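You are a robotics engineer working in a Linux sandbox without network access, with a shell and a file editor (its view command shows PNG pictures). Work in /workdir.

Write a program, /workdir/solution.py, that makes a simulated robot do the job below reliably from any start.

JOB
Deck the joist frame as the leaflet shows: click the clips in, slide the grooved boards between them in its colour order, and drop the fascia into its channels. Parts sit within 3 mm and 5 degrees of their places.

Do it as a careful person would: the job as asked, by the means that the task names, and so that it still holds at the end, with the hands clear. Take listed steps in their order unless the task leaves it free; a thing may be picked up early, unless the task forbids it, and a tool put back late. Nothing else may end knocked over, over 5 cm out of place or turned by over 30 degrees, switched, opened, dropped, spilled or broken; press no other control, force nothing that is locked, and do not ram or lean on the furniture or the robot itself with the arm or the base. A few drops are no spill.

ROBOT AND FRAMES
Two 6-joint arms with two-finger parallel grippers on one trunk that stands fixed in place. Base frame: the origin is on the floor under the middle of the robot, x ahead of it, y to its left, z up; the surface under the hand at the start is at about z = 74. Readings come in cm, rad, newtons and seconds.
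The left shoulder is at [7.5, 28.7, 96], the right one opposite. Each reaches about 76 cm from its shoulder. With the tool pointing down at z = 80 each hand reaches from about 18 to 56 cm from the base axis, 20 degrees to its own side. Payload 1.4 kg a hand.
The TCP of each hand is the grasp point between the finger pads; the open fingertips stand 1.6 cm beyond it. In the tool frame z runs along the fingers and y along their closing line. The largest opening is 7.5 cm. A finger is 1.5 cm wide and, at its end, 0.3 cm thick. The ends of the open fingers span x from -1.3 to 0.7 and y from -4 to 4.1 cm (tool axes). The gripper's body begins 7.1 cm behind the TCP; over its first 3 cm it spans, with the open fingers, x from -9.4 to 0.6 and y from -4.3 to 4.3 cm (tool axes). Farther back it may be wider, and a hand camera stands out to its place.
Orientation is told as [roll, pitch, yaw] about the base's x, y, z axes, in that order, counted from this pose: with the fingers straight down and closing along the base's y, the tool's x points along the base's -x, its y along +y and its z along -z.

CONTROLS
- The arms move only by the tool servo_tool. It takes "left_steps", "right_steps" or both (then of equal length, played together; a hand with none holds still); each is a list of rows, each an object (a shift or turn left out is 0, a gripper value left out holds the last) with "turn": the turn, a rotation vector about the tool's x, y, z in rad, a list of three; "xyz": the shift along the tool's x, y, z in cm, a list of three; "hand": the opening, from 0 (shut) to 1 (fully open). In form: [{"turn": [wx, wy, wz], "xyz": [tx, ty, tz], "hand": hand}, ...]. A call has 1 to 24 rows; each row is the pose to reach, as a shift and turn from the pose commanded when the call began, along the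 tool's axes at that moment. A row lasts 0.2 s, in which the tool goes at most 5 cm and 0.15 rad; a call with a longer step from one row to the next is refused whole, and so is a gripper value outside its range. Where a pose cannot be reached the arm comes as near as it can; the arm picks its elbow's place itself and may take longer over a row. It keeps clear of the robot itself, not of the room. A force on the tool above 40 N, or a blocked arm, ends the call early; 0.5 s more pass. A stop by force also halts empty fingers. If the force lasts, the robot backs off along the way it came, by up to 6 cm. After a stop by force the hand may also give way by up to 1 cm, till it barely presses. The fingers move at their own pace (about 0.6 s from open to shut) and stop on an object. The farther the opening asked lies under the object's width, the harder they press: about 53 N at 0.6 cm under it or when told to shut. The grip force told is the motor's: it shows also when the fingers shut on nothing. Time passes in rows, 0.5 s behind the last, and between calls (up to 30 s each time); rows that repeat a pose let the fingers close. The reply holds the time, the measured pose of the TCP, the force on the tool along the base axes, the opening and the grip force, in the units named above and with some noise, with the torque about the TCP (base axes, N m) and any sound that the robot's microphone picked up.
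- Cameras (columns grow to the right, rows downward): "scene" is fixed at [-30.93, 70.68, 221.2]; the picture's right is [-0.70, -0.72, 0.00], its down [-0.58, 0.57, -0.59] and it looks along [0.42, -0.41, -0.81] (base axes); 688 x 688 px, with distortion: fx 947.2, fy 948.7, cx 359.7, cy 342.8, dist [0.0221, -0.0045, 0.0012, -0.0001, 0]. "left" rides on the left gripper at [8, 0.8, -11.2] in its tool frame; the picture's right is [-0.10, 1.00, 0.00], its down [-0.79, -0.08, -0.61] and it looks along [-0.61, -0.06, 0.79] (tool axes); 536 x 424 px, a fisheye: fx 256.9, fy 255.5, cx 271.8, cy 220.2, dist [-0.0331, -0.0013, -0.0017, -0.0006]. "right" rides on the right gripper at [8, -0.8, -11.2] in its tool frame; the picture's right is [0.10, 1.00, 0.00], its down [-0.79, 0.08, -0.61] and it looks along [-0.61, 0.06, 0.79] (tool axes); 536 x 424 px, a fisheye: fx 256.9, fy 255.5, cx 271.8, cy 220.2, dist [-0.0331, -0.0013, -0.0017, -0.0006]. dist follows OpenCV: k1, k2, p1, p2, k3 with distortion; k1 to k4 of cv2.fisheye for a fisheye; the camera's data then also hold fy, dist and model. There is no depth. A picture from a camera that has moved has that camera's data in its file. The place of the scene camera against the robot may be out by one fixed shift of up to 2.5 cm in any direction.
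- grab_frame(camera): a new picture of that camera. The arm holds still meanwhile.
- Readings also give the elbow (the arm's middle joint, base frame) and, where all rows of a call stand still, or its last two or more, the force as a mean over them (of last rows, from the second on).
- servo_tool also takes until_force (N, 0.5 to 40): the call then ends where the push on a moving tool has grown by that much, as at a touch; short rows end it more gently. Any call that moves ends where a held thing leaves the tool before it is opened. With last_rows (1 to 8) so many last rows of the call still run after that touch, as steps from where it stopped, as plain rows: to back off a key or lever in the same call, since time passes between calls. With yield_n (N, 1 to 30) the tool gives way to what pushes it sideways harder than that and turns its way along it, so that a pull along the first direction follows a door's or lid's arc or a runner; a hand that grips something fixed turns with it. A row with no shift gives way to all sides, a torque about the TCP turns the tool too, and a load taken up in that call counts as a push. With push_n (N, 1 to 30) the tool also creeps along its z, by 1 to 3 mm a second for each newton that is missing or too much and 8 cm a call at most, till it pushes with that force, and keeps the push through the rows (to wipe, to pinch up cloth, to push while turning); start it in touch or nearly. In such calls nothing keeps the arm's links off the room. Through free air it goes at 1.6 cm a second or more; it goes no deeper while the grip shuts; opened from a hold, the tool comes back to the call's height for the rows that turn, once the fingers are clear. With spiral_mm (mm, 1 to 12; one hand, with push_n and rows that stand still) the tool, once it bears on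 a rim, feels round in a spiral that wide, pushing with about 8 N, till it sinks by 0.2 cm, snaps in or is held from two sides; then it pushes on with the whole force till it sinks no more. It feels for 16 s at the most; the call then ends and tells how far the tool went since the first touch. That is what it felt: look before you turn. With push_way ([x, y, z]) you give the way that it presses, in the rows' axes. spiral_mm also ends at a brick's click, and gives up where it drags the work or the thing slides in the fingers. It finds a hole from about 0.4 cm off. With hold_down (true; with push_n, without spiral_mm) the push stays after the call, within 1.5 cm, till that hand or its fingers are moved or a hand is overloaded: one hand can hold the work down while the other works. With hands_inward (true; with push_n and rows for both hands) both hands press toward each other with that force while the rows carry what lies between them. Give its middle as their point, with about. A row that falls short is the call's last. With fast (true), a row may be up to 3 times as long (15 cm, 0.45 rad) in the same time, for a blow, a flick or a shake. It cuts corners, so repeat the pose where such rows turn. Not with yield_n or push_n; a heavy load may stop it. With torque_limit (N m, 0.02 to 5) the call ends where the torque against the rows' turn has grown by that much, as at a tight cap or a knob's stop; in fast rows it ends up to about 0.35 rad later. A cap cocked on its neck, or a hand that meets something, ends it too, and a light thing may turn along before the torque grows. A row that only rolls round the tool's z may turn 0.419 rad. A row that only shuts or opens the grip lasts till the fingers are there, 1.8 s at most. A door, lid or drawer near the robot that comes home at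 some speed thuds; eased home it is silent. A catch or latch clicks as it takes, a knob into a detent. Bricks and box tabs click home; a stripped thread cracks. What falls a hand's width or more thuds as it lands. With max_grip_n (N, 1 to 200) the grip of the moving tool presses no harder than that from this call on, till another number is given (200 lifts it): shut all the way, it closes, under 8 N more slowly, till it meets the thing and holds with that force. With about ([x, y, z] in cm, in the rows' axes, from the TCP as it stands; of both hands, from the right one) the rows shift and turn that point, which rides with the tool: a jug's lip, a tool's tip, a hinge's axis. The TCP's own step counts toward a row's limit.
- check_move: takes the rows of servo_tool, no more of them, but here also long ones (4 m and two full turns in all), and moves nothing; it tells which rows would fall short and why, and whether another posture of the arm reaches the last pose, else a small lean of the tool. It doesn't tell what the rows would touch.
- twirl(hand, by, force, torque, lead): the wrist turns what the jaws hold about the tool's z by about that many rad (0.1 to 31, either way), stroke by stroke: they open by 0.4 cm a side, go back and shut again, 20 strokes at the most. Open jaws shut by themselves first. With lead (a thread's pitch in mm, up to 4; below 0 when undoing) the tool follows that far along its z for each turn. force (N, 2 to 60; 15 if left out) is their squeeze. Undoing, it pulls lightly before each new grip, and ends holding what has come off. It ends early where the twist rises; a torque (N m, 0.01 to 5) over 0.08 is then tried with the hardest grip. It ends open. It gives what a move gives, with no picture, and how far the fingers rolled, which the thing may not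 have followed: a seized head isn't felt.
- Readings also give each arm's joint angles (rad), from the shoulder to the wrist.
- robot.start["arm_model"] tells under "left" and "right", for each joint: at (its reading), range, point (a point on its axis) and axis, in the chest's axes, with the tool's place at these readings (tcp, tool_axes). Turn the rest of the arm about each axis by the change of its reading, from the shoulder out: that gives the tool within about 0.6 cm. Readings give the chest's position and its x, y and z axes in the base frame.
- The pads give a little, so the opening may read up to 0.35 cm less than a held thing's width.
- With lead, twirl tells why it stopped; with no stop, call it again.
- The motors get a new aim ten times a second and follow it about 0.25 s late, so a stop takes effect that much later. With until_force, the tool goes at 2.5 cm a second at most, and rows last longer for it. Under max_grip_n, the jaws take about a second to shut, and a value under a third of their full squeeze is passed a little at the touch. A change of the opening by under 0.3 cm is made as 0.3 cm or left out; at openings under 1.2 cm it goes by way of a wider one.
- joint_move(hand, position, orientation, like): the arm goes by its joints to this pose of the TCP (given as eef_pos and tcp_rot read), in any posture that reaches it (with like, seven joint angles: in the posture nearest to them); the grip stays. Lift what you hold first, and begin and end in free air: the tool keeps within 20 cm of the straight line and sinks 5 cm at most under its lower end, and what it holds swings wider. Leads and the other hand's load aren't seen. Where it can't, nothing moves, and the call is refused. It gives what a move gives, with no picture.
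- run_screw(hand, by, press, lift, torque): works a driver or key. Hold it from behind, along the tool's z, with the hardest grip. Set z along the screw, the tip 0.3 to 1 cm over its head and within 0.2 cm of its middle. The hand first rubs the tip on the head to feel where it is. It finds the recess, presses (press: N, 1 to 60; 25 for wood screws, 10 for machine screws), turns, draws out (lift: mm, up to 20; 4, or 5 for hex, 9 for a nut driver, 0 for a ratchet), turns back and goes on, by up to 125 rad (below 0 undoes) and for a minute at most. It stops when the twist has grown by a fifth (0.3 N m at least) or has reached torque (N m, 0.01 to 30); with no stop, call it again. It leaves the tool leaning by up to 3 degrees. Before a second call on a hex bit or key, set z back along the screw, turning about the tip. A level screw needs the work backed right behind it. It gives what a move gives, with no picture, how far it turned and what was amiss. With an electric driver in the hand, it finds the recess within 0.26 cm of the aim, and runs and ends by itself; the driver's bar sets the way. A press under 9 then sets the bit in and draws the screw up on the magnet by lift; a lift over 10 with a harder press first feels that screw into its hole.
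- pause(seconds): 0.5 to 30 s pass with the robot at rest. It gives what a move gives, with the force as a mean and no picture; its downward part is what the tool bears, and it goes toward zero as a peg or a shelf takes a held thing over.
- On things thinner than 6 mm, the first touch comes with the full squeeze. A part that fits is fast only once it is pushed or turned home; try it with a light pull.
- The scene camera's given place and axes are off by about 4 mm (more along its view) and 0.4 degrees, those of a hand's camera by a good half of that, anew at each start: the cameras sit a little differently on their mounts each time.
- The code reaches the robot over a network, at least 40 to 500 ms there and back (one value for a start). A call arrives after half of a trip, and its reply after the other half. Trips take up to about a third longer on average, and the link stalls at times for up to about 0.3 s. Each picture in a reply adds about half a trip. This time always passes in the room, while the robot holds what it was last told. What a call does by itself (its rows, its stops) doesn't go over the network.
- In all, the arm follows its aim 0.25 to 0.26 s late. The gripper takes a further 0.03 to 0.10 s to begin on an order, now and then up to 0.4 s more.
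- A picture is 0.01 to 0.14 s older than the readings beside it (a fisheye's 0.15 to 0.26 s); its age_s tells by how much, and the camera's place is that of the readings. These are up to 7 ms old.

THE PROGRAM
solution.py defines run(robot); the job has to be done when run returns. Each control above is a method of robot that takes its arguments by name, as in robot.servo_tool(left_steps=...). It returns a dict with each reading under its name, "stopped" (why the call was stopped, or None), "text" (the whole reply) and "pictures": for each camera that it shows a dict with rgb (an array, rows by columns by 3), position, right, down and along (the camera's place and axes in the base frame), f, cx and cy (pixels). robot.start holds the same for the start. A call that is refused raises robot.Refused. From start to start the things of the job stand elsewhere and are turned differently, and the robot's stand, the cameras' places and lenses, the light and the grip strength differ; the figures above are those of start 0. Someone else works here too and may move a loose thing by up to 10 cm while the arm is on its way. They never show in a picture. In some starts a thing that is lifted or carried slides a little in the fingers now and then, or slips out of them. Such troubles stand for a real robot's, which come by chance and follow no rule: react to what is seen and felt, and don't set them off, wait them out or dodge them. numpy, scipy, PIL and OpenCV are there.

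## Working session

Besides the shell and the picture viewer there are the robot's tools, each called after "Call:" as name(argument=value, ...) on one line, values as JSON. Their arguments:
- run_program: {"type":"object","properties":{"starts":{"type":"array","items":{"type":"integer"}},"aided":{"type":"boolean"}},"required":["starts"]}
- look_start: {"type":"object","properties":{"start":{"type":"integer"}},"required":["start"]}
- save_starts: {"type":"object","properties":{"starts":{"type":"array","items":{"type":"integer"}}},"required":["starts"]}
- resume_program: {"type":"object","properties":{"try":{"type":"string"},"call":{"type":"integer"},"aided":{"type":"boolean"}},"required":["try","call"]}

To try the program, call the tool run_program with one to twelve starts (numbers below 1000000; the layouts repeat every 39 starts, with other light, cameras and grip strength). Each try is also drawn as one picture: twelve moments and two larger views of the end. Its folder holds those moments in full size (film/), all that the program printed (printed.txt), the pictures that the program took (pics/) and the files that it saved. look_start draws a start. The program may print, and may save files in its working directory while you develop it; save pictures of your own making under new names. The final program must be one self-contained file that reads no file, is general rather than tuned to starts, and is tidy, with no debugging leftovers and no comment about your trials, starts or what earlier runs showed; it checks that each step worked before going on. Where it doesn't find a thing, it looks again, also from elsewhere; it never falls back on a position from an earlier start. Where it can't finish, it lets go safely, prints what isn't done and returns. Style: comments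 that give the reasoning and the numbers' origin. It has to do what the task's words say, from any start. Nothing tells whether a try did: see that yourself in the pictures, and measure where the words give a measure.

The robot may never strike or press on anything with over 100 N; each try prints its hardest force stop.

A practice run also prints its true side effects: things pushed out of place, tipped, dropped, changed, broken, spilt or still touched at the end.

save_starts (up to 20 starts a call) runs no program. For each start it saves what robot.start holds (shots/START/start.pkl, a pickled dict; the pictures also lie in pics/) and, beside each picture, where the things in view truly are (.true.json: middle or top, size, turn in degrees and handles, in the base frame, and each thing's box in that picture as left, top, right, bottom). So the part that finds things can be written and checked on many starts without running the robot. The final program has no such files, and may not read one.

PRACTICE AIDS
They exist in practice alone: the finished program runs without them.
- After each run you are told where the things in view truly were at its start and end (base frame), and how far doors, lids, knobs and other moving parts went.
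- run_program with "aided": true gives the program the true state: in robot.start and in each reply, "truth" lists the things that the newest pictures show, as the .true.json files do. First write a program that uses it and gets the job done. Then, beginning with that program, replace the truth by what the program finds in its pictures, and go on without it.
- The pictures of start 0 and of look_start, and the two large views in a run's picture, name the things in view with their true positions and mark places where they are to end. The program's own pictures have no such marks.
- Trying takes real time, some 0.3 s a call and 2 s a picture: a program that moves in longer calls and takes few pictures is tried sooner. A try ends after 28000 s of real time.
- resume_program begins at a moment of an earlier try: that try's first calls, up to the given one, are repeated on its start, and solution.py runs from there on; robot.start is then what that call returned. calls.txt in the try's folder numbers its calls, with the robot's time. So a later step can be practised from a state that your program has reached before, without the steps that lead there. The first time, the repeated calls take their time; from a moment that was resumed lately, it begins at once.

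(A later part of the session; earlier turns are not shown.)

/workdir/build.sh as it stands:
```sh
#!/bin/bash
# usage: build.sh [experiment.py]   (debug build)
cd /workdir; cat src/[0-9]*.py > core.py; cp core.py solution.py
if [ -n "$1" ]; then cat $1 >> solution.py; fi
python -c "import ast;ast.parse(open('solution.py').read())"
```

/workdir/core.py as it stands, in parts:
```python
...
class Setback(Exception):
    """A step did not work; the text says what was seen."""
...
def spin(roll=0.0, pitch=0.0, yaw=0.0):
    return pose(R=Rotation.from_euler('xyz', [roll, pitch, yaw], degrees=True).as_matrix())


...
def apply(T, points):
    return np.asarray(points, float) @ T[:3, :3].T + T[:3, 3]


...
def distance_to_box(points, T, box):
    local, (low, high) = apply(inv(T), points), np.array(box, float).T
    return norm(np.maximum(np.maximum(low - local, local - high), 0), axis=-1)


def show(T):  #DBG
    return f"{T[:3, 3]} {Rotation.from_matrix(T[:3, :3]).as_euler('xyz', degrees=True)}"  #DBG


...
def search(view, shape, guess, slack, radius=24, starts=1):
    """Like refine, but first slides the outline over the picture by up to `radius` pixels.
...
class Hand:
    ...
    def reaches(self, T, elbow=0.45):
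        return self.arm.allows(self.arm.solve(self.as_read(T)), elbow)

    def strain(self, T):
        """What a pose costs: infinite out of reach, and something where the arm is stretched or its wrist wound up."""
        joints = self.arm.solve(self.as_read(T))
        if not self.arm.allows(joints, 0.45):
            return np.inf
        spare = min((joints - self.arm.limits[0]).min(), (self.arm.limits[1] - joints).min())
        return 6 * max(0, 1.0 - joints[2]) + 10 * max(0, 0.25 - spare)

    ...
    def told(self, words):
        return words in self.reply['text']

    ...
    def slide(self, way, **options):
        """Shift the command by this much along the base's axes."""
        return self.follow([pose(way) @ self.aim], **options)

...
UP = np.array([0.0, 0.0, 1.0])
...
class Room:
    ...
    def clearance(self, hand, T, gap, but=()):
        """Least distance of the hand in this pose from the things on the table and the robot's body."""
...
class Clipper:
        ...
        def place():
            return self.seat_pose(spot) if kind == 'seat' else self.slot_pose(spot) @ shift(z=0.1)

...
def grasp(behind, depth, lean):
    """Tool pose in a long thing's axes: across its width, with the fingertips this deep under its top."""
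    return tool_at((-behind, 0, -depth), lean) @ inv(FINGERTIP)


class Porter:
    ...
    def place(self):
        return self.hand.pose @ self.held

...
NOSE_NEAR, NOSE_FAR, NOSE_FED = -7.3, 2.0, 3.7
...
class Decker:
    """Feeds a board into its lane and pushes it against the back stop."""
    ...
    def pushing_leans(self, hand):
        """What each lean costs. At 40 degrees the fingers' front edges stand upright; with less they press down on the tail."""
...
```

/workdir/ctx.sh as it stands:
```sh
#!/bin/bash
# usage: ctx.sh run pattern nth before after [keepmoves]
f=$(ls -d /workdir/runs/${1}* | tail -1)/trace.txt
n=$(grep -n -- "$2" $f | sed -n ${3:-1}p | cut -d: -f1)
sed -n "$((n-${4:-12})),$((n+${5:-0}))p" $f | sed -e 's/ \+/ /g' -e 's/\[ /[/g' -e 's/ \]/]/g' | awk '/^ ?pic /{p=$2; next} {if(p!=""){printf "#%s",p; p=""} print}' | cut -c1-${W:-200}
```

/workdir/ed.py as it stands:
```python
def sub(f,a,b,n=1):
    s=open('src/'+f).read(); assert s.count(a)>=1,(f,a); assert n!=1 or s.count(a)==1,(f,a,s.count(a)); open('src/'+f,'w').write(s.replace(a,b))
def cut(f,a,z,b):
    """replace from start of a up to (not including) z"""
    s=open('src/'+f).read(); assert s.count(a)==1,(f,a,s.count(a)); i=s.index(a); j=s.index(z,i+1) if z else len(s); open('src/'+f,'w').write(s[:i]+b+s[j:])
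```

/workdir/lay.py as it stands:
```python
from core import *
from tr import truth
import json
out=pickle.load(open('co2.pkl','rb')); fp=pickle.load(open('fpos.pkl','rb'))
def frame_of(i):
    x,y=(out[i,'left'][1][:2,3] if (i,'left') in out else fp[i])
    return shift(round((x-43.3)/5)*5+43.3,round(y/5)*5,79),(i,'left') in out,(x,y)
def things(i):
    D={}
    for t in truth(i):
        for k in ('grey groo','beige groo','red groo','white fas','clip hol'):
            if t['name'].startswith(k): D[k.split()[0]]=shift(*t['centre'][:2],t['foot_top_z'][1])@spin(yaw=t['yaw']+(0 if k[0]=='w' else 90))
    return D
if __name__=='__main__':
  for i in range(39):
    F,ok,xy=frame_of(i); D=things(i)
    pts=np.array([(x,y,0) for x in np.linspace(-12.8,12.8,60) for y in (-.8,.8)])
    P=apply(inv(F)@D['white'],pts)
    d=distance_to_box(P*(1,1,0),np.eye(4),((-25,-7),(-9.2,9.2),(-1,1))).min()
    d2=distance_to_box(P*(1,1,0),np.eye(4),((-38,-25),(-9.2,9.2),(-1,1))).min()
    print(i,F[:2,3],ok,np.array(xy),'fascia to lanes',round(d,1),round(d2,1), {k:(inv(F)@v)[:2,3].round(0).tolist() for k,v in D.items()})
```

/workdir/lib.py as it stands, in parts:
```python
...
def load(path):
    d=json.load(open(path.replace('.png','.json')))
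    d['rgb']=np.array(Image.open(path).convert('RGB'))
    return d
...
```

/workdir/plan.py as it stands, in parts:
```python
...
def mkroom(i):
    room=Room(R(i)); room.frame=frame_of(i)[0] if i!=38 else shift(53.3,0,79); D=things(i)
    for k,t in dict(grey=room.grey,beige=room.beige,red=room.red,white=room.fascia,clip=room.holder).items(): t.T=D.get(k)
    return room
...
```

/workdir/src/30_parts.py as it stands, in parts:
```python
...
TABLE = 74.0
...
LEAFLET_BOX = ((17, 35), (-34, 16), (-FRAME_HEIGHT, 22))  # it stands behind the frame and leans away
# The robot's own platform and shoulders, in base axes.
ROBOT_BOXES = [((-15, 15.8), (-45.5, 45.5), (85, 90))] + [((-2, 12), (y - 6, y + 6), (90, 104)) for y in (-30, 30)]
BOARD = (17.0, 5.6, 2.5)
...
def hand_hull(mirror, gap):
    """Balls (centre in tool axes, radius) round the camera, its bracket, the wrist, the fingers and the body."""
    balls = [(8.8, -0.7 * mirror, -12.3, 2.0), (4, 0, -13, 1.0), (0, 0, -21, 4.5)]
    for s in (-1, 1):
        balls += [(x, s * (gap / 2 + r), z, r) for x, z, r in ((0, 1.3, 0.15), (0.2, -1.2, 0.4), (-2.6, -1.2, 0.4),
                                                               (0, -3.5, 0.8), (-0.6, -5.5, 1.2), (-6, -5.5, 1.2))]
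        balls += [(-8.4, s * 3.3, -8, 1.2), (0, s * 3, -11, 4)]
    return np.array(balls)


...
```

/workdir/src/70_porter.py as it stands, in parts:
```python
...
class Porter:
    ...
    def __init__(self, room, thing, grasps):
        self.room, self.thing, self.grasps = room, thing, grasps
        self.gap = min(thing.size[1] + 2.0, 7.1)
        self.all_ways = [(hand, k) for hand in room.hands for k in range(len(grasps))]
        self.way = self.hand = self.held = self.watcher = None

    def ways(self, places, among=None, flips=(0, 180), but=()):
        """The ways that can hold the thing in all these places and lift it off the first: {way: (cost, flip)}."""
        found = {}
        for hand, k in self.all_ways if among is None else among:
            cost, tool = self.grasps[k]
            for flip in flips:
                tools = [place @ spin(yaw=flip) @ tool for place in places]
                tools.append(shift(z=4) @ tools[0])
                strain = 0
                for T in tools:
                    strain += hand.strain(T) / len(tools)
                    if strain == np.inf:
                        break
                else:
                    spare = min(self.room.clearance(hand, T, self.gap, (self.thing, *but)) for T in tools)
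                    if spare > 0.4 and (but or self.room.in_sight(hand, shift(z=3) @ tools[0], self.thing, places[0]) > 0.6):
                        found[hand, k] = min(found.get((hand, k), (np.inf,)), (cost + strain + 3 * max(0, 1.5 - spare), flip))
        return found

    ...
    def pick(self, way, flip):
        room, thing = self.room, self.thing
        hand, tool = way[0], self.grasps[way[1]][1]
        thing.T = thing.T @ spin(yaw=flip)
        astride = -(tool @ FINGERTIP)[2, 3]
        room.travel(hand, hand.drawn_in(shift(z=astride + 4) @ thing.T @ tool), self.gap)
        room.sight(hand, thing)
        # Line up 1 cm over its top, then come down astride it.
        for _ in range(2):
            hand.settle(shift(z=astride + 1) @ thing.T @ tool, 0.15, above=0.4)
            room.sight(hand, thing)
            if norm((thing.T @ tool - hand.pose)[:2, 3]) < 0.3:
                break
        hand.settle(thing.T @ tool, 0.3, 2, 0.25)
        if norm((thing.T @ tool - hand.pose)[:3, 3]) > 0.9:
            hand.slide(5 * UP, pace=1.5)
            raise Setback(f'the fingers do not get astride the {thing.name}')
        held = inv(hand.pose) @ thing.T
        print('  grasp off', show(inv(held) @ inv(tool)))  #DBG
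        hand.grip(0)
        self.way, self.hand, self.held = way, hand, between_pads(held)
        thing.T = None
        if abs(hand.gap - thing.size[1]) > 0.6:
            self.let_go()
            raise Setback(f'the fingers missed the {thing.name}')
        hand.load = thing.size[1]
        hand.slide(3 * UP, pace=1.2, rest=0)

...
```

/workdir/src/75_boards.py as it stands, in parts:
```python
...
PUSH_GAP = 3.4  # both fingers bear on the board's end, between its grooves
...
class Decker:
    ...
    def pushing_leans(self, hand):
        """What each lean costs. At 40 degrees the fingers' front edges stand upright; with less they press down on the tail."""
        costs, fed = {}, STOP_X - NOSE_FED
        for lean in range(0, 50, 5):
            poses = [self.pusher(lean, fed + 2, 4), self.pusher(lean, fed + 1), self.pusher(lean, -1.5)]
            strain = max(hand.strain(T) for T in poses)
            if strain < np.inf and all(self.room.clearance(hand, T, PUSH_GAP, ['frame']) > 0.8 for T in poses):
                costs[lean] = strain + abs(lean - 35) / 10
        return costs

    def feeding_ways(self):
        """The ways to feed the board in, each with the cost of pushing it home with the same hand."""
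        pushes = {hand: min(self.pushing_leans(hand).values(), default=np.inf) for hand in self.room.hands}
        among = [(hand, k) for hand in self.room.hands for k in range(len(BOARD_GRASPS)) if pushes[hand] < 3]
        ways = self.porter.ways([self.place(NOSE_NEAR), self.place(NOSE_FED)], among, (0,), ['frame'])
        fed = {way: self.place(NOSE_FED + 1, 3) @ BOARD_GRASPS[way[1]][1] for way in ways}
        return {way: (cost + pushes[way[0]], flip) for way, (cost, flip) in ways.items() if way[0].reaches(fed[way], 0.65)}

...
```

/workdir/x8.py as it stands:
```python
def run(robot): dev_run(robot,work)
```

```bash
cd /workdir && python - <<'E'
from ed import *
sub('30_parts.py',"((-15, 15.8), (-45.5, 45.5), (85, 90))","((-15, 16), (-45.5, 45.5), (TABLE, 90))")
sub('30_parts.py',"# The robot's own platform and shoulders, in base axes.","# The robot's own platform and shoulders, in base axes, with the margin that it keeps from them.")
sub('30_parts.py',"balls += [(-8.4, s * 3.3, -8, 1.2), (0, s * 3, -11, 4)]","balls.append((-8.4, s * 3.3, -8, 1.2))")
sub('75_boards.py',"""            strain = max(hand.strain(T) for T in poses)
            if strain < np.inf and all(self.room.clearance(hand, T, PUSH_GAP, ['frame']) > 0.8 for T in poses):
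                costs[lean] = strain + abs(lean - 35) / 10""","""            if all(hand.reaches(T, 0.6) and self.room.clearance(hand, T, PUSH_GAP, ['frame']) > 0.8 for T in poses):
                costs[lean] = hand.strain(poses[-1]) + abs(lean - 35) / 10""")
sub('75_boards.py',"if pushes[hand] < 3]","if pushes[hand] < np.inf]")
E
./build.sh x8.py; cat > q2.py <<'E'
from plan import *
import re,collections
room=mkroom(15)
P=pickle.load(open('runs/026_start15/probe.pkl','rb'))
res=collections.defaultdict(list)
for gap,lean,yaw,z,Ts,r in P:
    m=re.search(r'\(row (\d+): ([^;]*);',r); balls=hand_hull(1,gap)
    if m and 'body' in m[2]:
        T=Ts[int(m[1])-1]; s=f'{min((distance_to_box(apply(T,balls[:,:3]),np.eye(4),b)-balls[:,3]).min() for b in ROBOT_BOXES):.1f}'
    else: s='-'
    res[gap,z].append(s)
for k,v in res.items(): print(k,' | '.join(' '.join(v[i:i+6]) for i in (0,6,12)))
E
python q2.py; python plan.py | awk '{$2="";$3="";print}' | grep -v "^[0-9]*  *\(F: [a-z0-9/]* ->[^|]*\)\?| l[0-9/]* | l[0-9/]* | l[0-9/]* | F [lr][0-9/]* [0-9]*s$"
```

```text
(3.6, 81.2) 0.0 -0.7 -1.3 0.0 -0.1 -0.9 | -1.2 -1.2 -2.0 -1.2 0.2 -0.9 | -2.0 -2.0 -2.0 -1.8 0.5 -
(3.6, 78) -1.7 -1.7 -2.0 -1.6 0.4 -0.4 | -2.0 -2.0 -2.0 -1.7 0.2 0.0 | -0.5 -0.8 -0.6 -0.8 0.5 -0.5
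(7.1, 76) -1.5 -2.0 -2.0 -0.3 0.2 0.6 | -0.4 -0.7 -0.8 -0.7 0.5 0.4 | -0.5 -0.8 -0.6 -0.8 0.2 0.7
(7.1, 81) -0.0 -0.7 -1.3 -0.0 -0.3 0.1 | -1.4 -1.4 -2.0 -1.0 -0.0 -0.6 | -2.0 -2.0 -2.0 -1.3 0.2 -0.8
(1.7, 78.5) -1.2 -1.2 -2.0 -1.2 0.4 -0.4 | -2.0 -2.0 -2.0 -2.0 0.6 -1.0 | -0.5 -0.8 -0.6 -0.8 - -
0   ] F: r15/3 ->[-21. -27.]@90 | l25/5 ->[ 3. 21.]@0 l10/2 | l10/2 | l10/2 | F r20/4 4s
1   ] F: r15/3 ->[-18. -24.]@120 | l10/2 | l25/5 ->[ 3. 30.]@0 l10/2 | l10/2 | F r20/4 4s
2   ] F: r15/3 ->[-21. -27.]@90 | l0/0 | l0/0 | l5/1 | F r15/3 3s
3   ] | l0/0 | l0/0 | l0/0 | F r15/3 1s
4   ] F: r15/3 ->[-24. -27.]@90 | l10/2 | l15/3 | l10/2 | F l20/4 3s
5   ] F: r15/3 ->[-18. -27.]@90 | l0/0 | l0/0 | l0/0 | F r15/3 3s
6   ] | l0/0 | l0/0 | l0/0 | F r15/3 2s
7   ] F: r15/3 ->[-18. -24.]@120 | l15/3 | l10/2 | l10/2 | F l20/4 3s
8   ] F: r15/3 ->[-18. -27.]@90 | l10/2 | l10/2 | l10/2 | F r20/4 3s
9   ] F: l15/3 ->[-18. -27.]@-90 | l0/0 | l0/0 | l0/0 | F l15/3 2s
10   ] | l20/4 | l20/4 | l20/4 | F r30/6 2s
11   ] | l20/4 | l25/5 | l35/7 | F r15/3 2s
12   ] | l25/5 ->[ 3. 21.]@0 l10/2 | l10/2 | l10/2 | F r20/4 2s
13   ] | l0/0 | l5/1 | l0/0 | F r15/3 1s
14   ] F: no hand can move the fascia to a better place 1s
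15   ] F: r15/3 ->[-21. -27.]@90 | l0/0 | l0/0 | r0/0 | F r15/3 3s
16   ] | l25/5 ->[ 3. 24.]@0 l10/2 | l15/3 | r10/2 | F r15/3 3s
17   ] F: r15/3 ->[-24. -27.]@90 | l15/3 | l15/3 | l15/3 | F r15/3 3s
18   ] | l5/1 | l15/3 | l15/3 | F r15/3 2s
19   ] | l10/2 | l10/2 | l10/2 | F r20/4 2s
20   ] F: r15/3 ->[-18. -27.]@90 | l0/0 | l0/0 | l0/0 | F r15/3 3s
21   ] F: r15/3 ->[-15. -24.]@-60 | l0/0 | l5/1 | l20/4 ->[-18. 18.]@-90 r0/0 | F r15/3 4s
22   ] | l0/0 | l0/0 | r25/5 ->[-18. 24.]@90 l0/0 | F r15/3 2s
23   ] | l0/0 | l0/0 | l0/0 | F r15/3 1s
24   ] F: r15/3 ->[-18. -27.]@90 | l0/0 | l0/0 | l0/0 | F r15/3 3s
25   ] F: r15/3 ->[-18. -24.]@-60 | l10/2 | l10/2 | l15/3 | F r15/3 4s
26   ] F: l15/3 ->[-21. -27.]@-90 | l0/0 | l5/1 | l0/0 | F l15/3 3s
27   ] F: r15/3 ->[-18. -27.]@90 | l10/2 | l10/2 | l10/2 | F r20/4 3s
28   ] | l0/0 | l0/0 | r0/0 | F r15/3 2s
29   ] | l0/0 | l0/0 | l0/0 | F l15/3 2s
30   ] | l0/0 | l0/0 | l0/0 | F r15/3 2s
31   ] F: l15/3 ->[-18. -24.]@-60 | l0/0 | l0/0 | l0/0 | F l15/3 3s
32   ] | l10/2 | l25/5 ->[ 3. 30.]@-30 l10/2 | l15/3 | F r15/3 3s
33   ] F: r15/3 ->[-21. -27.]@90 | l10/2 | l10/2 | l10/2 | F r20/4 3s
34   ] F: r15/3 ->[-21. -27.]@90 | l0/0 | l20/4 ->[ 3. 33.]@0 l0/0 | l0/0 | F l20/4 4s
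35   ] | l0/0 | l0/0 | r0/0 | F r15/3 1s
36   ] F: r10/2 ->[-18. -24.]@-60 | l0/0 | l0/0 | l5/1 | F r10/2 2s
37   ] | no hand can move the grey board to a better place 1s
38   ] F: r15/3 ->[-18. -24.]@-60 | l10/2 | l10/2 | r10/2 | F r15/3 3s
```

```bash
cd /workdir && cat > q3.py <<'E'
from plan import *
room=mkroom(14); print(show(room.fascia.T))
h=room.right
for behind,ln,flip in itertools.product((0,3,-3),(0,15,30),(0,180)):
    T=room.fascia.T@spin(yaw=flip)@grasp(behind,2,ln)
    if h.strain(T)<9: print(behind,ln,flip,round(h.strain(T),1),round(room.clearance(h,T,3.6,[room.fascia]),1),end=' | ')
print()
room=mkroom(37); d=Decker(room,room.grey,6.4); h=room.left
print(d.pushing_leans(h),d.pushing_leans(room.right))
for ln in (0,5):
  for nose,up in ((NOSE_NEAR-2,3),(NOSE_NEAR,0),(NOSE_NEAR,4),(NOSE_FED,0)):
    T=d.place(nose,up)@grasp(7,2,ln); print(ln,nose,up,T[:3,3],h.strain(T),room.clearance(h,T,7.1,[room.grey,'frame']),(T@h.mount)[:3,3])
E
python q3.py
```

```text
[ 20.4 -14.8  81.5] [  0.   0. -87.]
0 0 180 0 -0.6 | 0 15 180 0 -0.0 | 0 30 180 0 0.1 | 3 0 180 0 -0.4 | 3 15 180 0 0.1 | 3 30 180 0 0.2 | -3 0 0 1.6 0.4 | -3 0 180 0 -0.7 | -3 15 180 0 -0.2 | -3 30 180 0 -0.1 | 
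{0: 3.5, 5: 3.0} {}
0 -9.3 3 [19.1 21.4 84.1] 0 -0.09999999999999787 [11.16 22.21 95.28]
0 -7.3 0 [21.1 21.4 81.1] 0 -0.07646159383286322 [13.16 22.21 92.28]
0 -7.3 4 [21.1 21.4 85.1] 0 -0.07646159383286322 [13.16 22.21 96.28]
0 3.7 0 [32.1 21.4 81.1] 0 6.052949770115292 [24.16 22.21 92.28]
5 -9.3 3 [18.96 21.4  84.15] 0 -0.09999999999999787 [10.08 22.21 94.59]
5 -7.3 0 [20.96 21.4  81.15] 0 -0.09999999999999787 [12.08 22.21 91.59]
5 -7.3 4 [20.96 21.4  85.15] 0 -0.09999999999999787 [12.08 22.21 95.59]
5 3.7 0 [31.96 21.4  81.15] 0 4.661897982052755 [23.08 22.21 91.59]
```

```bash
cd /workdir && python - <<'E'
from ed import *
sub('30_parts.py',"((-15, 16), (-45.5, 45.5), (TABLE, 90))] + [((-2, 12), (y - 6, y + 6), (90, 104))","((-15, 15.7), (-45.5, 45.5), (TABLE, 90))] + [((0, 10.5), (y - 4.5, y + 4.5), (90, 104))")
sub('70_porter.py',"self.gap = min(thing.size[1] + 2.0, 7.1)","self.gap = thing.size[1] + 1.3\n        self.spare = 0.4  # the least room that the hand needs round it")
sub('70_porter.py',"if spare > 0.4 and (but or","if spare > (0.4 if but else self.spare) and (but or")
sub('70_porter.py',"""            hand.slide(5 * UP, pace=1.5)
            raise Setback(f'the fingers do not""","""            self.spare += 0.5 * hand.told('out of reach')
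            hand.slide(5 * UP, pace=1.5)
            raise Setback(f'the fingers do not""")
E
./build.sh x8.py; python plan.py | grep -E "^(14|37|15|22|21) |no hand"
```

```text
14 [43.3  5. ] F: r20/4 ->[-21. -27.]@90 | l0/0 | l0/0 | l0/0 | F r15/3 4s
15 [43.3 -5. ] F: r15/3 ->[-21. -27.]@90 | l0/0 | l0/0 | r0/0 | F r15/3 3s
21 [48.3 -5. ] F: r15/3 ->[-15. -24.]@-60 | l0/0 | l5/1 | l20/4 ->[-18.  18.]@-90 r0/0 | F r15/3 4s
22 [43.3  0. ] | l0/0 | l0/0 | r25/5 ->[-21.  24.]@90 l0/0 | F r15/3 2s
37 [43.3 15. ] | l0/0 | l0/0 | l0/0 | F l15/3 1s
```

Call:
run_program(starts=[14,15,37,11], aided=true)

```text
start 14: the program ran to its end; ended at 595 s after 332 calls; force stops 0; side effects: none; picture: runs/027_start14/film.png
truly, at the start (base frame, cm): grey grooved board middle [45.2, 26.1, 75.2], turned -90.0 degrees; beige grooved board middle [57.8, 35.4, 75.2], turned -102.0 degrees; red grooved board middle [27.1, 19.8, 75.2], turned 11.0 degrees; white fascia board middle [20.4, -14.8, 77.7], turned -87.0 degrees; black deck clip middle [40.1, -14.4, 76.6], turned -104.0 degrees; black deck clip middle [39.2, -18.1, 76.6], turned -104.0 degrees; black deck clip middle [38.3, -21.8, 76.6], turned -104.0 degrees; black deck clip middle [37.4, -25.5, 76.6], turned -104.0 degrees; black deck clip middle [44.9, -15.6, 76.6], turned -104.0 degrees; black deck clip middle [44.0, -19.3, 76.6], turned -104.0 degrees; black deck clip middle [43.2, -23.0, 76.6], turned -104.0 degrees; black deck clip middle [42.3, -26.7, 76.6], turned -104.0 degrees; folded blue t-shirt middle [34.8, -60.2, 77.1], turned -89.0 degrees; folded blue t-shirt middle [35.1, -59.8, 75.0], turned -91.0 degrees; clip holder middle [41.2, -20.5, 75.0], turned -104.0 degrees
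truly, at the end (base frame, cm): grey grooved board middle [43.2, 11.4, 80.2], turned -90.0 degrees; beige grooved board middle [43.2, 5.0, 80.2], turned -90.0 degrees; red grooved board middle [43.3, -1.3, 80.2], turned 90.0 degrees; white fascia board middle [33.7, 5.0, 77.7], turned -90.0 degrees; black deck clip middle [48.2, 14.6, 79.6], turned -90.0 degrees; black deck clip middle [48.2, 8.2, 79.6], turned -89.0 degrees; black deck clip middle [48.2, -4.6, 79.6], turned -90.0 degrees; black deck clip middle [38.2, 14.6, 79.6], turned -89.0 degrees; black deck clip middle [38.2, 8.2, 79.6], turned -89.0 degrees; black deck clip middle [38.2, 1.8, 79.6], turned -89.0 degrees; black deck clip middle [38.2, -4.6, 79.6], turned -89.0 degrees; clip holder middle [40.6, -20.6, 75.0], turned -104.0 degrees; orange border piece middle [37.2, 53.9, 75.1], turned -1.0 degrees; folded blue t-shirt middle [34.8, -60.2, 77.1], turned -89.0 degrees; folded blue t-shirt middle [35.1, -59.8, 75.0], turned -91.0 degrees; brown border piece middle [37.2, 60.5, 75.1], turned 1.0 degrees
! 273.2 283.9 the right arm was stopped on its way
! []
 98 pics 622s

start 15: the program ran to its end; ended at 876 s after 528 calls; force stops 0; side effects: none; picture: runs/027_start15/film.png
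truly, at the start (base frame, cm): grey grooved board middle [52.3, 16.8, 75.2], turned -98.0 degrees; beige grooved board middle [52.1, 29.4, 75.2], turned -89.0 degrees; red grooved board middle [25.5, 16.5, 75.2], turned -30.0 degrees; white fascia board middle [20.8, -22.6, 77.7], turned -100.0 degrees; black deck clip middle [33.5, -28.6, 76.6], turned -63.0 degrees; black deck clip middle [35.3, -31.9, 76.6], turned -63.0 degrees; black deck clip middle [37.0, -35.3, 76.6], turned -63.0 degrees; black deck clip middle [38.7, -38.7, 76.6], turned -63.0 degrees; black deck clip middle [38.0, -26.3, 76.6], turned -63.0 degrees; black deck clip middle [39.7, -29.7, 76.6], turned -63.0 degrees; black deck clip middle [41.5, -33.1, 76.6], turned -63.0 degrees; black deck clip middle [43.2, -36.4, 76.6], turned -63.0 degrees; clip holder middle [38.4, -32.5, 75.0], turned -63.0 degrees; deck leaflet middle [66.4, -14.4, 87.3], turned -98.0 degrees; folded blue t-shirt middle [34.7, -70.2, 77.1], turned -89.0 degrees
truly, at the end (base frame, cm): grey grooved board middle [43.3, 1.4, 80.2], turned -90.0 degrees; beige grooved board middle [43.3, -5.1, 80.2], turned -90.0 degrees; red grooved board middle [43.3, -11.5, 80.2], turned 90.0 degrees; white fascia board middle [33.7, -5.0, 79.7], turned -90.0 degrees; black deck clip middle [48.2, 4.6, 79.6], turned -90.0 degrees; black deck clip middle [48.2, -1.8, 79.6], turned -90.0 degrees; black deck clip middle [48.2, -8.2, 79.6], turned -90.0 degrees; black deck clip middle [48.2, -14.6, 79.6], turned -90.0 degrees; black deck clip middle [38.2, 4.6, 79.6], turned -90.0 degrees; black deck clip middle [38.2, -1.8, 79.6], turned -90.0 degrees; black deck clip middle [38.2, -8.2, 79.6], turned -90.0 degrees; black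 deck clip middle [38.2, -14.6, 79.6], turned -90.0 degrees; clip holder middle [37.8, -32.6, 75.0], turned -63.0 degrees; orange border piece middle [37.2, 43.9, 75.1], turned -1.0 degrees; brown border piece middle [37.2, 50.5, 75.1], turned 1.0 degrees; orange border piece middle [53.2, 43.9, 75.1], turned -1.0 degrees
! 419.6 428.9 the fingers do not get astride the red board
! 439.6 449.0 the fingers do not get astride the red board
! 582.5 644.7 the fascia is not home
! 693.2 677.6 the fascia is nowhere to be seen
! 737.5 721.5 the fascia is nowhere to be seen
! 781.7 765.8 the fascia is nowhere to be seen
! 826.4 810.5 the fascia is nowhere to be seen
! 870.9 855.0 the fascia is nowhere to be seen
! ['the fascia']
 187 pics 900s

start 37: the program ran to its end; ended at 533 s after 312 calls; force stops 1, the hardest at 42 N; side effects: none; picture: runs/027_start37/film.png
truly, at the start (base frame, cm): grey grooved board middle [50.7, 38.4, 75.2], turned -87.0 degrees; beige grooved board middle [50.1, 49.0, 75.2], turned -89.0 degrees; red grooved board middle [32.1, 39.4, 75.2], turned -136.0 degrees; white fascia board middle [29.0, -14.9, 77.7], turned -98.0 degrees; black deck clip middle [45.7, -4.7, 76.6], turned -88.0 degrees; black deck clip middle [45.8, -8.5, 76.6], turned -88.0 degrees; black deck clip middle [46.0, -12.3, 76.6], turned -88.0 degrees; black deck clip middle [46.1, -16.1, 76.6], turned -88.0 degrees; black deck clip middle [50.7, -4.6, 76.6], turned -88.0 degrees; black deck clip middle [50.8, -8.4, 76.6], turned -88.0 degrees; black deck clip middle [51.0, -12.1, 76.6], turned -88.0 degrees; black deck clip middle [51.1, -15.9, 76.6], turned -88.0 degrees; folded blue t-shirt middle [34.8, -50.2, 77.1], turned -89.0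 degrees; folded blue t-shirt middle [35.1, -49.8, 75.0], turned -91.0 degrees; clip holder middle [48.4, -10.3, 75.0], turned -88.0 degrees; deck leaflet middle [69.6, 6.2, 87.3], turned -101.0 degrees
truly, at the end (base frame, cm): grey grooved board middle [43.2, 21.4, 80.2], turned -91.0 degrees; beige grooved board middle [42.0, 14.5, 81.6], turned -85.0 degrees; red grooved board middle [42.9, -5.0, 79.0], turned -179.0 degrees; white fascia board middle [29.0, -14.9, 77.7], turned -98.0 degrees; black deck clip middle [48.2, 24.6, 79.6], turned -90.0 degrees; black deck clip middle [48.2, 18.2, 79.6], turned -90.0 degrees; black deck clip middle [48.2, 5.4, 79.6], turned -90.0 degrees; black deck clip middle [41.9, 6.2, 74.8], turned -178.0 degrees; black deck clip middle [48.2, 11.8, 79.8], turned -90.0 degrees; black deck clip middle [38.2, 24.6, 79.6], turned -91.0 degrees; black deck clip middle [38.2, 18.2, 79.6], turned -90.0 degrees; black deck clip middle [38.0, 5.3, 80.0], turned -90.0 degrees; folded blue t-shirt middle [34.8, -50.2, 77.1], turned -89.0 degrees; folded blue t-shirt middle [35.1, -49.8, 75.0], turned -91.0 degrees; clip holder middle [47.9, -10.3, 75.0], turned -89.0 degrees
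! push again 4.707530790242625
! 494.9 449.6 the red board does not show in the fingers
! 496.4 ['heard: pop']
! 503.8 ['heard: pop, pop']
! 523.5 527.5 no hand can move the red board to a better place
! 529.8 527.5 no hand can move the red board to a better place
! 529.8 527.5 no hand can move the red board to a better place
! 529.8 527.5 no hand can move the red board to a better place
! 529.8 527.5 no hand can move the red board to a better place
! ['the red board']
 93 pics 601s

start 11: the program ran to its end; ended at 554 s after 322 calls; force stops 0; side effects: none; picture: runs/027_start11/film.png
truly, at the start (base frame, cm): grey grooved board middle [63.3, 19.1, 75.2], turned -89.0 degrees; beige grooved board middle [62.1, 28.2, 75.2], turned -77.0 degrees; red grooved board middle [40.1, 16.9, 75.2], turned 21.0 degrees; white fascia board middle [38.4, -32.1, 77.7], turned -67.0 degrees; black deck clip middle [51.4, -29.6, 76.6], turned -88.0 degrees; black deck clip middle [51.5, -33.4, 76.6], turned -88.0 degrees; black deck clip middle [51.6, -37.2, 76.6], turned -88.0 degrees; black deck clip middle [51.7, -41.0, 76.6], turned -88.0 degrees; black deck clip middle [56.4, -29.5, 76.6], turned -88.0 degrees; black deck clip middle [56.5, -33.3, 76.6], turned -88.0 degrees; black deck clip middle [56.6, -37.1, 76.6], turned -88.0 degrees; black deck clip middle [56.7, -40.9, 76.6], turned -88.0 degrees; folded blue t-shirt middle [49.8, -70.2, 77.1], turned -89.0 degrees; folded blue t-shirt middle [50.1, -69.8, 75.0], turned -91.0 degrees
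truly, at the end (base frame, cm): grey grooved board middle [63.3, 19.1, 75.2], turned -89.0 degrees; beige grooved board middle [62.1, 28.2, 75.2], turned -77.0 degrees; red grooved board middle [40.1, 16.9, 75.2], turned 21.0 degrees; white fascia board middle [38.4, -32.1, 77.7], turned -67.0 degrees; black deck clip middle [63.2, 4.6, 79.6], turned -89.0 degrees; black deck clip middle [63.2, -1.8, 79.6], turned -91.0 degrees; black deck clip middle [49.6, -36.9, 76.8], turned -86.0 degrees; black deck clip middle [51.3, -40.8, 76.6], turned -88.0 degrees; black deck clip middle [63.2, -8.2, 79.6], turned -91.0 degrees; black deck clip middle [56.1, -33.1, 76.6], turned -88.0 degrees; black deck clip middle [56.2, -36.9, 76.6], turned -88.0 degrees; black deck clip middle [56.3, -40.6, 76.6], turned -88.0 degrees; clip holder middle [53.7, -35.1, 75.0], turned -88.0 degrees; orange border piece middle [52.2, 43.9, 75.1], turned -1.0 degrees; brown border piece middle [52.2, 50.5, 75.1], turned 1.0 degrees
! 96.3 238.9 the clip does not click
! 96.3 372.1 the clip does not click
! 96.3 522.8 the right arm does not reach that far
! 96.3 524.7 the right arm does not reach that far
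! 96.3 526.6 the right arm does not reach that far
! 96.3 532.4 the frame does not show
! 96.3 536.1 the frame does not show
! 96.3 538.2 the frame does not show
! ['clip 4']
 93 pics 560s
```

```bash
cd /workdir && W=260 ./ctx.sh 027_start14 Setback 1 5 8 | grep -v "frame 0"; echo; W=200 ./ctx.sh 027_start15 Setback 3 34 0 | grep -v "frame [01]"
```

```text
 fascia 0.80/164 like 0.99
 fascia 0.96/164 like 0.99
spotted fascia [20.67 -13.85 81.5] [0. 0. -87.23]
RELOCATE fascia right 4 [-21. -27. 2.5] [0. 0. 90.]
 r t=283.9 n=21 at [20.79 -13.89 87.52] lag [0.12 -0.06 0.31] F [0.5 0.1 0.6] gap 2.94/0 ["right hand out of reach, approached as far as the arm can: row 19 (row 19: the arm would meet the robot's body; short by 0.3 cm and 0.017 rad)"]
Setback: the right arm was stopped on its way.
! 273.2 283.9 the right arm was stopped on its way
 r t=288.6 n=20 at [30.94 -26.89 101.76] lag [-0.06 0.11 -0.24] F [-1.5 -0.1 -0.8] gap 2.94/0 
 r t=290.2 n=3 at [30.93 -26.89 101.77] lag [-0.07 0.11 -0.23] F [-0.4 0. -0.7] gap 7.5/0 
 l t=292.6 n=9 at [30.85 27.06 101.85] lag [-0.15 0.06 -0.15] F [-0.6 0.4 0.] gap 7.5/0 
 frame 1.00/205 offset [0.09 0.23 0.23] twist [0.01 -2.06 2.14]

 watch 0.97/167 off [0.12 -0.03 -0.07] [0.14 0.52 -0.21]
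 fascia [-8.96 -0.09 -2.32] [-0.84 -0.78 -0.01] miss [0.44 -0.09 0.56 0.45 -0.09 0.19]
 r t=627.4 n=11 at [33.48 -4.55 89.26] lag [-0.12 -0.34 -1.22] F [0.2 -0.3 -2.9] gap 1.55/57 
 watch 0.95/180 off [-0.13 0.08 0.1] [0.12 -0.45 -0.02]
 r t=628.7 n=2 at [33.34 -4.04 89.25] lag [-0.07 -0.12 -0.76] F [0.3 0.2 -2.3] gap 1.55/58 
 r t=629.7 n=2 at [33.2 -4.18 88.88] lag [-0.17 -0.04 -0.68] F [1.7 0.8 -1.5] gap 1.55/57 
 watch 0.98/179 off [0.03 -0.03 0.05] [-0.1 0.14 0.13]
 fascia [-9.86 0.12 2.13] [0.16 -0.11 -0.02] miss [-0.06 0.12 -0.04 -0.05 0.12 0.04]
 r t=631.8 n=6 at [33.3 -4.27 87.71] lag [-0.23 -0.01 -0.41] F [-1.2 0.3 -1.3] gap 1.55/57 
 watch 0.99/179 off [0.1 0.05 -0.1] [-0.15 -0.13 0.14]
 r t=633.7 n=5 at [33.43 -4.43 86.52] lag [-0.16 0.01 -0.44] F [2. 1.8 -1.5] gap 1.55/56 
 watch 0.98/179 off [0.04 -0.05 0.03] [-0.01 -0. 0.09]
 fascia [-9.59 0.03 -0.29] [0.34 -0.44 -0.07] miss [0.1 0.03 0.13 0.13 0.03 0.28]
 r t=639.4 n=24 at [33.93 -4.62 85.26] lag [-0.2 -0.15 0.11] F [1.2 2. 3.4] gap 1.55/57 
 watch 0.97/172 off [-0. 0.05 0.08] [0.23 0.22 -0.09]
 fascia [-9.14 -0.29 -1.47] [-0.63 -0.44 -0.48] miss [0.15 -0.29 1.38 0.37 -0.29 1.09]
 r t=641.5 n=6 at [33.83 -4.3 84.63] lag [-0.1 0.17 0.71] F [0.4 2.4 4.9] gap 1.55/58 
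 r t=642.7 n=3 at [33.79 -4.36 83.98] lag [-0.14 0.11 0.06] F [0.5 -0.1 0.4] gap 2.37/0 
 r t=644.7 n=7 at [33.84 -4.38 88.12] lag [-0.09 0.09 -0.8] F [-1. -0.7 -2.6] gap 2.37/0 
 watch 0.36/211 off [0.2 -0.04 0.22] [-0.3 0.28 -0.21]
 watch 0.91/202 off [0.49 -0.12 1.69] [-1.48 9.5 0.04]
 fascia [-9.08 -0.75 -3.2] [-9.5 -1.46 0.29] miss [0.33 -0.57 3.91 0.31 -0.93 -0.32]
Setback: the fascia is not home.
```

```bash
cd /workdir && grep -n "HOP\|Setback" runs/027_start11/trace.txt | head -20; W=210 ./ctx.sh 027_start11 HOP 4 0 46 | grep -v "frame [01]"
```

```text
39:HOP ('seat', (-2.5, 5.7)) right 30 (-5.0, 3.2)
78:HOP ('slot', (-5.0, 3.2)) left 45 (5.0, 9.6)
113:HOP ('seat', (-2.5, 1.9)) right 35 (5.0, -9.6)
147:HOP ('slot', (5.0, -9.6)) right 50 (5.0, 3.2)
188:HOP ('slot', (5.0, 3.2)) right 50 (5.0, 3.2)
232:HOP ('slot', (5.0, 3.2)) right 50 (5.0, 3.2)
271:Setback: the clip does not click.
273:HOP ('slot', (5.0, 3.2)) right 50 (5.0, 3.2)
307:HOP ('slot', (5.0, 3.2)) right 50 (5.0, 3.2)
347:HOP ('slot', (5.0, 3.2)) right 50 (5.0, 3.2)
381:HOP ('slot', (5.0, 3.2)) right 50 (5.0, 3.2)
417:Setback: the clip does not click.
419:HOP ('slot', (5.0, 3.2)) right 50 (5.0, 3.2)
465:HOP ('slot', (5.0, 3.2)) right 50 (5.0, 3.2)
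499:HOP ('seat', (2.5, 5.7)) right 35 (5.0, -9.6)
533:HOP ('slot', (5.0, -9.6)) right 40 (5.0, -3.2)
573:HOP ('seat', (-2.5, -1.9)) right 30 (5.0, -9.6)
592:Setback: the right arm does not reach that far.
599:Setback: the right arm does not reach that far.
606:Setback: the right arm does not reach that far.
HOP ('slot', (5.0, -9.6)) right 50 (5.0, 3.2)
 r t=127.5 n=6 at [62.26 -14.85 85.52] lag [0.2 -0.4 -0.57] F [-0.2 1.3 0.1] gap 1.66/0 
 r t=129.3 n=3 at [62.35 -14.48 85.04] lag [0.48 -0.43 0.59] F [0.1 0.1 1.1] gap 1.66/0 
 r t=130.6 n=3 at [61.97 -14.46 83.47] lag [0.38 -0.45 0.17] F [0.3 0.4 0.8] gap 1.66/0 
 r t=131.8 n=2 at [61.96 -14.48 83.51] lag [0.27 -0.48 -0.21] F [-1.4 -0.7 -0.1] gap 1.66/0 
 r t=133.6 n=3 at [62.14 -14.44 82.63] lag [0.35 -0.47 0.34] F [-0.3 -0.2 0.7] gap 1.66/0 
 r t=134.7 n=2 at [62.18 -14.41 82.15] lag [0.46 -0.43 0.4] F [-0.1 -0.3 1.] gap 1.66/0 
 grasp off [-0.24 0.04 1.56] [-179.53 49.96 -179.23]
 r t=136.3 n=3 at [62.25 -14.44 82.2] lag [0.53 -0.46 0.45] F [-1.1 -0.9 1.5] gap 0.55/51 
 held [1.73 0. 2.77] [180. -50.02 180.] tip [-0.17 0. 1.61] [180. 50.02 180.]
 r t=138.2 n=6 at [61.93 -14.47 83.99] lag [0.21 -0.49 -0.76] F [-0.4 0. -1.8] gap 0.55/51 
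 r t=141.0 n=10 at [62.62 -1.95 86.96] lag [0.37 -0.3 0.36] F [0.1 0.4 0.8] gap 0.55/51 
#22 clip 1.00/44 moved [0.11 -0. 0.07] [-0.14 -1.73 0.23]
 clip at [0.34 -0.08 4.69] [-0.13 -1.06 0.07]
 r t=144.6 n=12 at [62.27 -1.68 83.59] lag [0.4 -0.33 0.24] F [-1.1 -1.5 0.6] gap 0.55/51 
#23 clip 0.98/45 moved [0.06 0.02 -0.02] [0.16 -0.77 0.29]
 clip at [0.14 -0.14 1.57] [0.22 -1.09 0.15]
 r t=148.4 n=13 at [62.22 -1.74 83.8] lag [0.47 -0.4 0.31] F [0. 0.9 0.5] gap 0.55/51 
#24 clip 1.00/46 moved [0.02 0.01 -0.01] [0.11 -0.01 0.24]
 clip at [0.11 -0.04 1.68] [0.27 -1.19 0.27]
 r t=152.1 n=13 at [62.13 -1.67 83.69] lag [0.4 -0.42 0.25] F [0.5 0.1 0.6] gap 0.55/51 
#25 clip 1.00/46 moved [0. 0. -0.01] [0.04 0.44 0.19]
 clip at [-0.04 -0.06 1.59] [-0.04 0.39 0.49]
 r t=154.6 n=7 at [62.3 -1.64 82.3] lag [0.55 -0.35 0.54] F [0. 0.5 -0.5] gap 0.55/51 
 clip at [0.13 0.02 0.2] [0.12 0.05 0.43]
 r t=157.9 n=24 at [62.32 -1.7 82.4] lag [0.57 -0.41 12.64] F [2.3 1.6 0.6] gap 0.55/51 {'until_force': 22} ["stopped in row 13 (right hand): the force on the tool changed by as much as was asked; the commanded
 r t=161.6 n=24 at [62.35 -1.59 82.24] lag [0.03 0.11 11.84] F [2.3 1.3 -0.5] gap 0.55/50 {'until_force': 30} ["stopped in row 15 (right hand): the force on the tool changed by as much as was asked; the command
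 r t=163.1 n=3 at [62.36 -1.54 82.09] lag [0.01 0.05 -0.15] F [0.8 0.5 -0.4] gap 1.66/0 
 r t=164.9 n=5 at [61.65 -1.71 85.06] lag [0.08 -0.19 -0.8] F [0.8 1.4 -0.7] gap 1.66/0 
HOP ('slot', (5.0, 3.2)) right 50 (5.0, 3.2)
 r t=167.1 n=4 at [61.99 -1.75 85.25] lag [-0.08 -0.1 -0.83] F [-0.1 0.5 -1.2] gap 1.66/0 
 r t=168.9 n=3 at [62.16 -1.49 84.94] lag [0.01 0.06 0.22] F [-1.8 -0.8 0.7] gap 1.66/0 
 r t=170.3 n=3 at [62.09 -1.57 83.87] lag [0.02 0.14 0.21] F [0. 0.2 1.4] gap 1.66/0 
```

```bash
cd /workdir && grep "until_force" runs/027_start11/trace.txt | sed -e 's/ \+/ /g' -e 's/the force on the tool changed by as much as was asked; the commanded pose is now the measured one//' -e 's/stopped in//' | cut -c1-200 | awk '{print}' | head -24; grep "grasp off\|held" runs/027_start11/trace.txt | sed 's/ \+/ /g' | head -24 | paste - - | cut -c1-170; sed -n 60,64p runs/027_start11/calls.txt | cut -c1-400
```

```text
 l t=82.5 n=24 at [62.34 4.87 82.34] lag [ 0.25 0.06 12.71] F [ 2. -1.3 -0.3] gap 0.55/51 {'until_force': 22} [" row 13 (left hand): the force on the tool changed by as much as was asked; the commande
 l t=86.5 n=24 at [62.31 4.79 82.07] lag [-0.03 -0.08 11.73] F [ 2.7 -0.7 -1.2] gap 0.55/51 {'until_force': 30} ['heard: snap', " row 16 (left hand): the force on the tool changed by as much as was as
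 r t=157.9 n=24 at [62.32 -1.7 82.4 ] lag [ 0.57 -0.41 12.64] F [2.3 1.6 0.6] gap 0.55/51 {'until_force': 22} [" row 13 (right hand): the force on the tool changed by as much as was asked; the command
 r t=161.6 n=24 at [62.35 -1.59 82.24] lag [ 0.03 0.11 11.84] F [ 2.3 1.3 -0.5] gap 0.55/50 {'until_force': 30} [" row 15 (right hand): the force on the tool changed by as much as was asked; the comma
 r t=196.6 n=24 at [62.22 -1.66 82.33] lag [ 0.44 0.02 13.46] F [1.8 2.5 0. ] gap 0.55/51 {'until_force': 22} [" row 12 (right hand): the force on the tool changed by as much as was asked; the command
 r t=200.4 n=24 at [62.25 -1.55 82.22] lag [ 0.03 0.11 11.89] F [2.3 1.8 0.5] gap 0.58/52 {'until_force': 30} [" row 15 (right hand): the force on the tool changed by as much as was asked; the command
 r t=232.0 n=24 at [62.28 -1.71 82.25] lag [ 0.42 -0.09 13.18] F [ 2.9 0.8 -0.3] gap 0.55/51 {'until_force': 22} [" row 12 (right hand): the force on the tool changed by as much as was asked; the comm
 r t=235.6 n=24 at [62.26 -1.58 82.2 ] lag [-0.02 0.13 11.95] F [2.2 0.8 1.6] gap 0.58/51 {'until_force': 30} [" row 14 (right hand): the force on the tool changed by as much as was asked; the command
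 r t=263.1 n=24 at [62.28 -1.77 82.33] lag [ 0.36 -0.02 13.71] F [1. 2.2 0.5] gap 0.55/51 {'until_force': 22} [" row 11 (right hand): the force on the tool changed by as much as was asked; the command
 r t=266.7 n=24 at [62.31 -1.63 82.18] lag [ 0.03 0.14 11.85] F [1.9 0.6 0.9] gap 0.58/51 {'until_force': 30} [" row 14 (right hand): the force on the tool changed by as much as was asked; the command
 r t=299.4 n=24 at [62.25 -1.71 82.29] lag [ 0.24 -0.01 12.48] F [ 2. 1.9 -0.1] gap 0.55/51 {'until_force': 22} [" row 10 (right hand): the force on the tool changed by as much as was asked; the comma
 r t=303.1 n=24 at [62.23 -1.6 82.16] lag [-0.02 0.11 11.87] F [2.3 1. 0.2] gap 0.55/51 {'until_force': 30} [" row 15 (right hand): the force on the tool changed by as much as was asked; the commanded
 r t=331.0 n=24 at [62.17 -1.66 82.23] lag [ 0.39 -0.03 13.32] F [ 1. 0.9 -0.5] gap 0.55/51 {'until_force': 22} [" row 12 (right hand): the force on the tool changed by as much as was asked; the comma
 r t=334.8 n=24 at [62.19 -1.53 82.14] lag [ 0.02 0.13 11.91] F [1.5 1. 0.4] gap 0.58/52 {'until_force': 30} [" row 15 (right hand): the force on the tool changed by as much as was asked; the commande
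 r t=365.0 n=24 at [62.27 -1.71 82.21] lag [ 0.35 -0.07 13.39] F [ 0.7 1.8 -0.1] gap 0.55/51 {'until_force': 22} [" row 11 (right hand): the force on the tool changed by as much as was asked; the comm
 r t=368.7 n=24 at [62.27 -1.57 82.15] lag [ 0. 0.14 11.94] F [2.9 1. 0.9] gap 0.58/50 {'until_force': 30} [" row 15 (right hand): the force on the tool changed by as much as was asked; the commanded 
 r t=406.0 n=24 at [62.51 -1.7 82.24] lag [ 0.42 0.1 13.59] F [1. 1.4 1.7] gap 0.55/51 {'until_force': 22} [" row 11 (right hand): the force on the tool changed by as much as was asked; the commanded 
 r t=409.9 n=24 at [62.49 -1.59 82.19] lag [-0.02 0.11 11.95] F [2. 0.1 0.7] gap 0.58/51 {'until_force': 30} [" row 15 (right hand): the force on the tool changed by as much as was asked; the commande
 r t=437.7 n=24 at [62.28 -1.78 82.11] lag [ 0.2 -0.04 13.14] F [ 2. 0.5 -1.6] gap 0.55/51 {'until_force': 22} ['heard: snap', " row 12 (right hand): the force on the tool changed by as much as was as
 r t=499.6 n=24 at [62.29 -8.26 82.3 ] lag [ 0.17 -0.19 12.12] F [1.3 0.6 1.1] gap 0.55/51 {'until_force': 22} [" row 13 (right hand): the force on the tool changed by as much as was asked; the comman
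 r t=503.9 n=24 at [62.33 -8.21 82.18] lag [ 0.04 0.05 11.88] F [ 1.9 1.2 -1.5] gap 0.55/51 {'until_force': 30} ['heard: snap', " row 18 (right hand): the force on the tool changed by as much as was a
 grasp off [-0.31 -0.09 1.62] [-179.99 29.73 -179.91]	 held [1.21 0. 3.13] [180. -30.08 180. ] tip [-0.24 0. 1.63] [180. 30.08 180. ]
 grasp off [-0.33 -0. 1.54] [-179.72 45.29 -179.22]	 held [1.51 0. 2.91] [180. -45.46 180. ] tip [-0.3 0. 1.56] [180. 45.46 180. ]
 grasp off [-0.3 -0.06 1.53] [-179.57 35.25 179.8 ]	 held [1.37 0. 2.99] [180. -35.37 180. ] tip [-0.17 0. 1.58] [180. 35.37 180. ]
 grasp off [-0.24 0.04 1.56] [-179.53 49.96 -179.23]	 held [1.73 0. 2.77] [180. -50.02 180. ] tip [-0.17 0. 1.61] [180. 50.02 180. ]
 grasp off [-0.35 0.11 1.5 ] [179.05 50.12 179.74]	 held [1.68 0. 2.84] [180. -50.23 180. ] tip [-0.27 0. 1.62] [180. 50.23 180. ]
 grasp off [-0.26 0. 1.62] [179.38 49.82 179.35]	 held [1.67 0. 2.8 ] [180. -50.11 180. ] tip [-0.23 0. 1.59] [180. 50.11 180. ]
 grasp off [-0.25 0.05 1.56] [179.36 50.14 179.07]	 held [1.73 0. 2.77] [180. -50.02 180. ] tip [-0.17 0. 1.62] [180. 50.02 180. ]
 grasp off [-0.36 0.01 1.64] [179.34 50. 179.27]	 held [1.57 0. 2.85] [180. -50.12 180. ] tip [-0.33 0. 1.54] [180. 50.12 180. ]
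 grasp off [-0.35 -0.04 1.67] [179.98 49.96 179.92]	 held [1.67 0. 2.89] [180. -50.24 180. ] tip [-0.31 0. 1.64] [180. 50.24 180. ]
 grasp off [-0.27 0.08 1.59] [179.49 49.77 179.63]	 held [1.59 0. 2.84] [180. -49.77 180. ] tip [-0.31 0. 1.55] [180. 49.77 180. ]
 grasp off [-0.29 0.07 1.48] [179.6 49.99 179.76]	 held [1.72 0. 2.65] [180. -50.62 180. ] tip [-0.11 0. 1.53] [180. 50.62 180. ]
 grasp off [-0.35 0.05 1.59] [179.59 49.81 179.59]	 held [1.74 0. 2.8 ] [180. -50.49 180. ] tip [-0.2 0. 1.64] [180. 50.49 180. ]
60 122.9 s servo_tool
61 124.8 s servo_tool
62 127.5 s servo_tool
63 127.8 s grab_frame
64 129.3 s servo_tool
```

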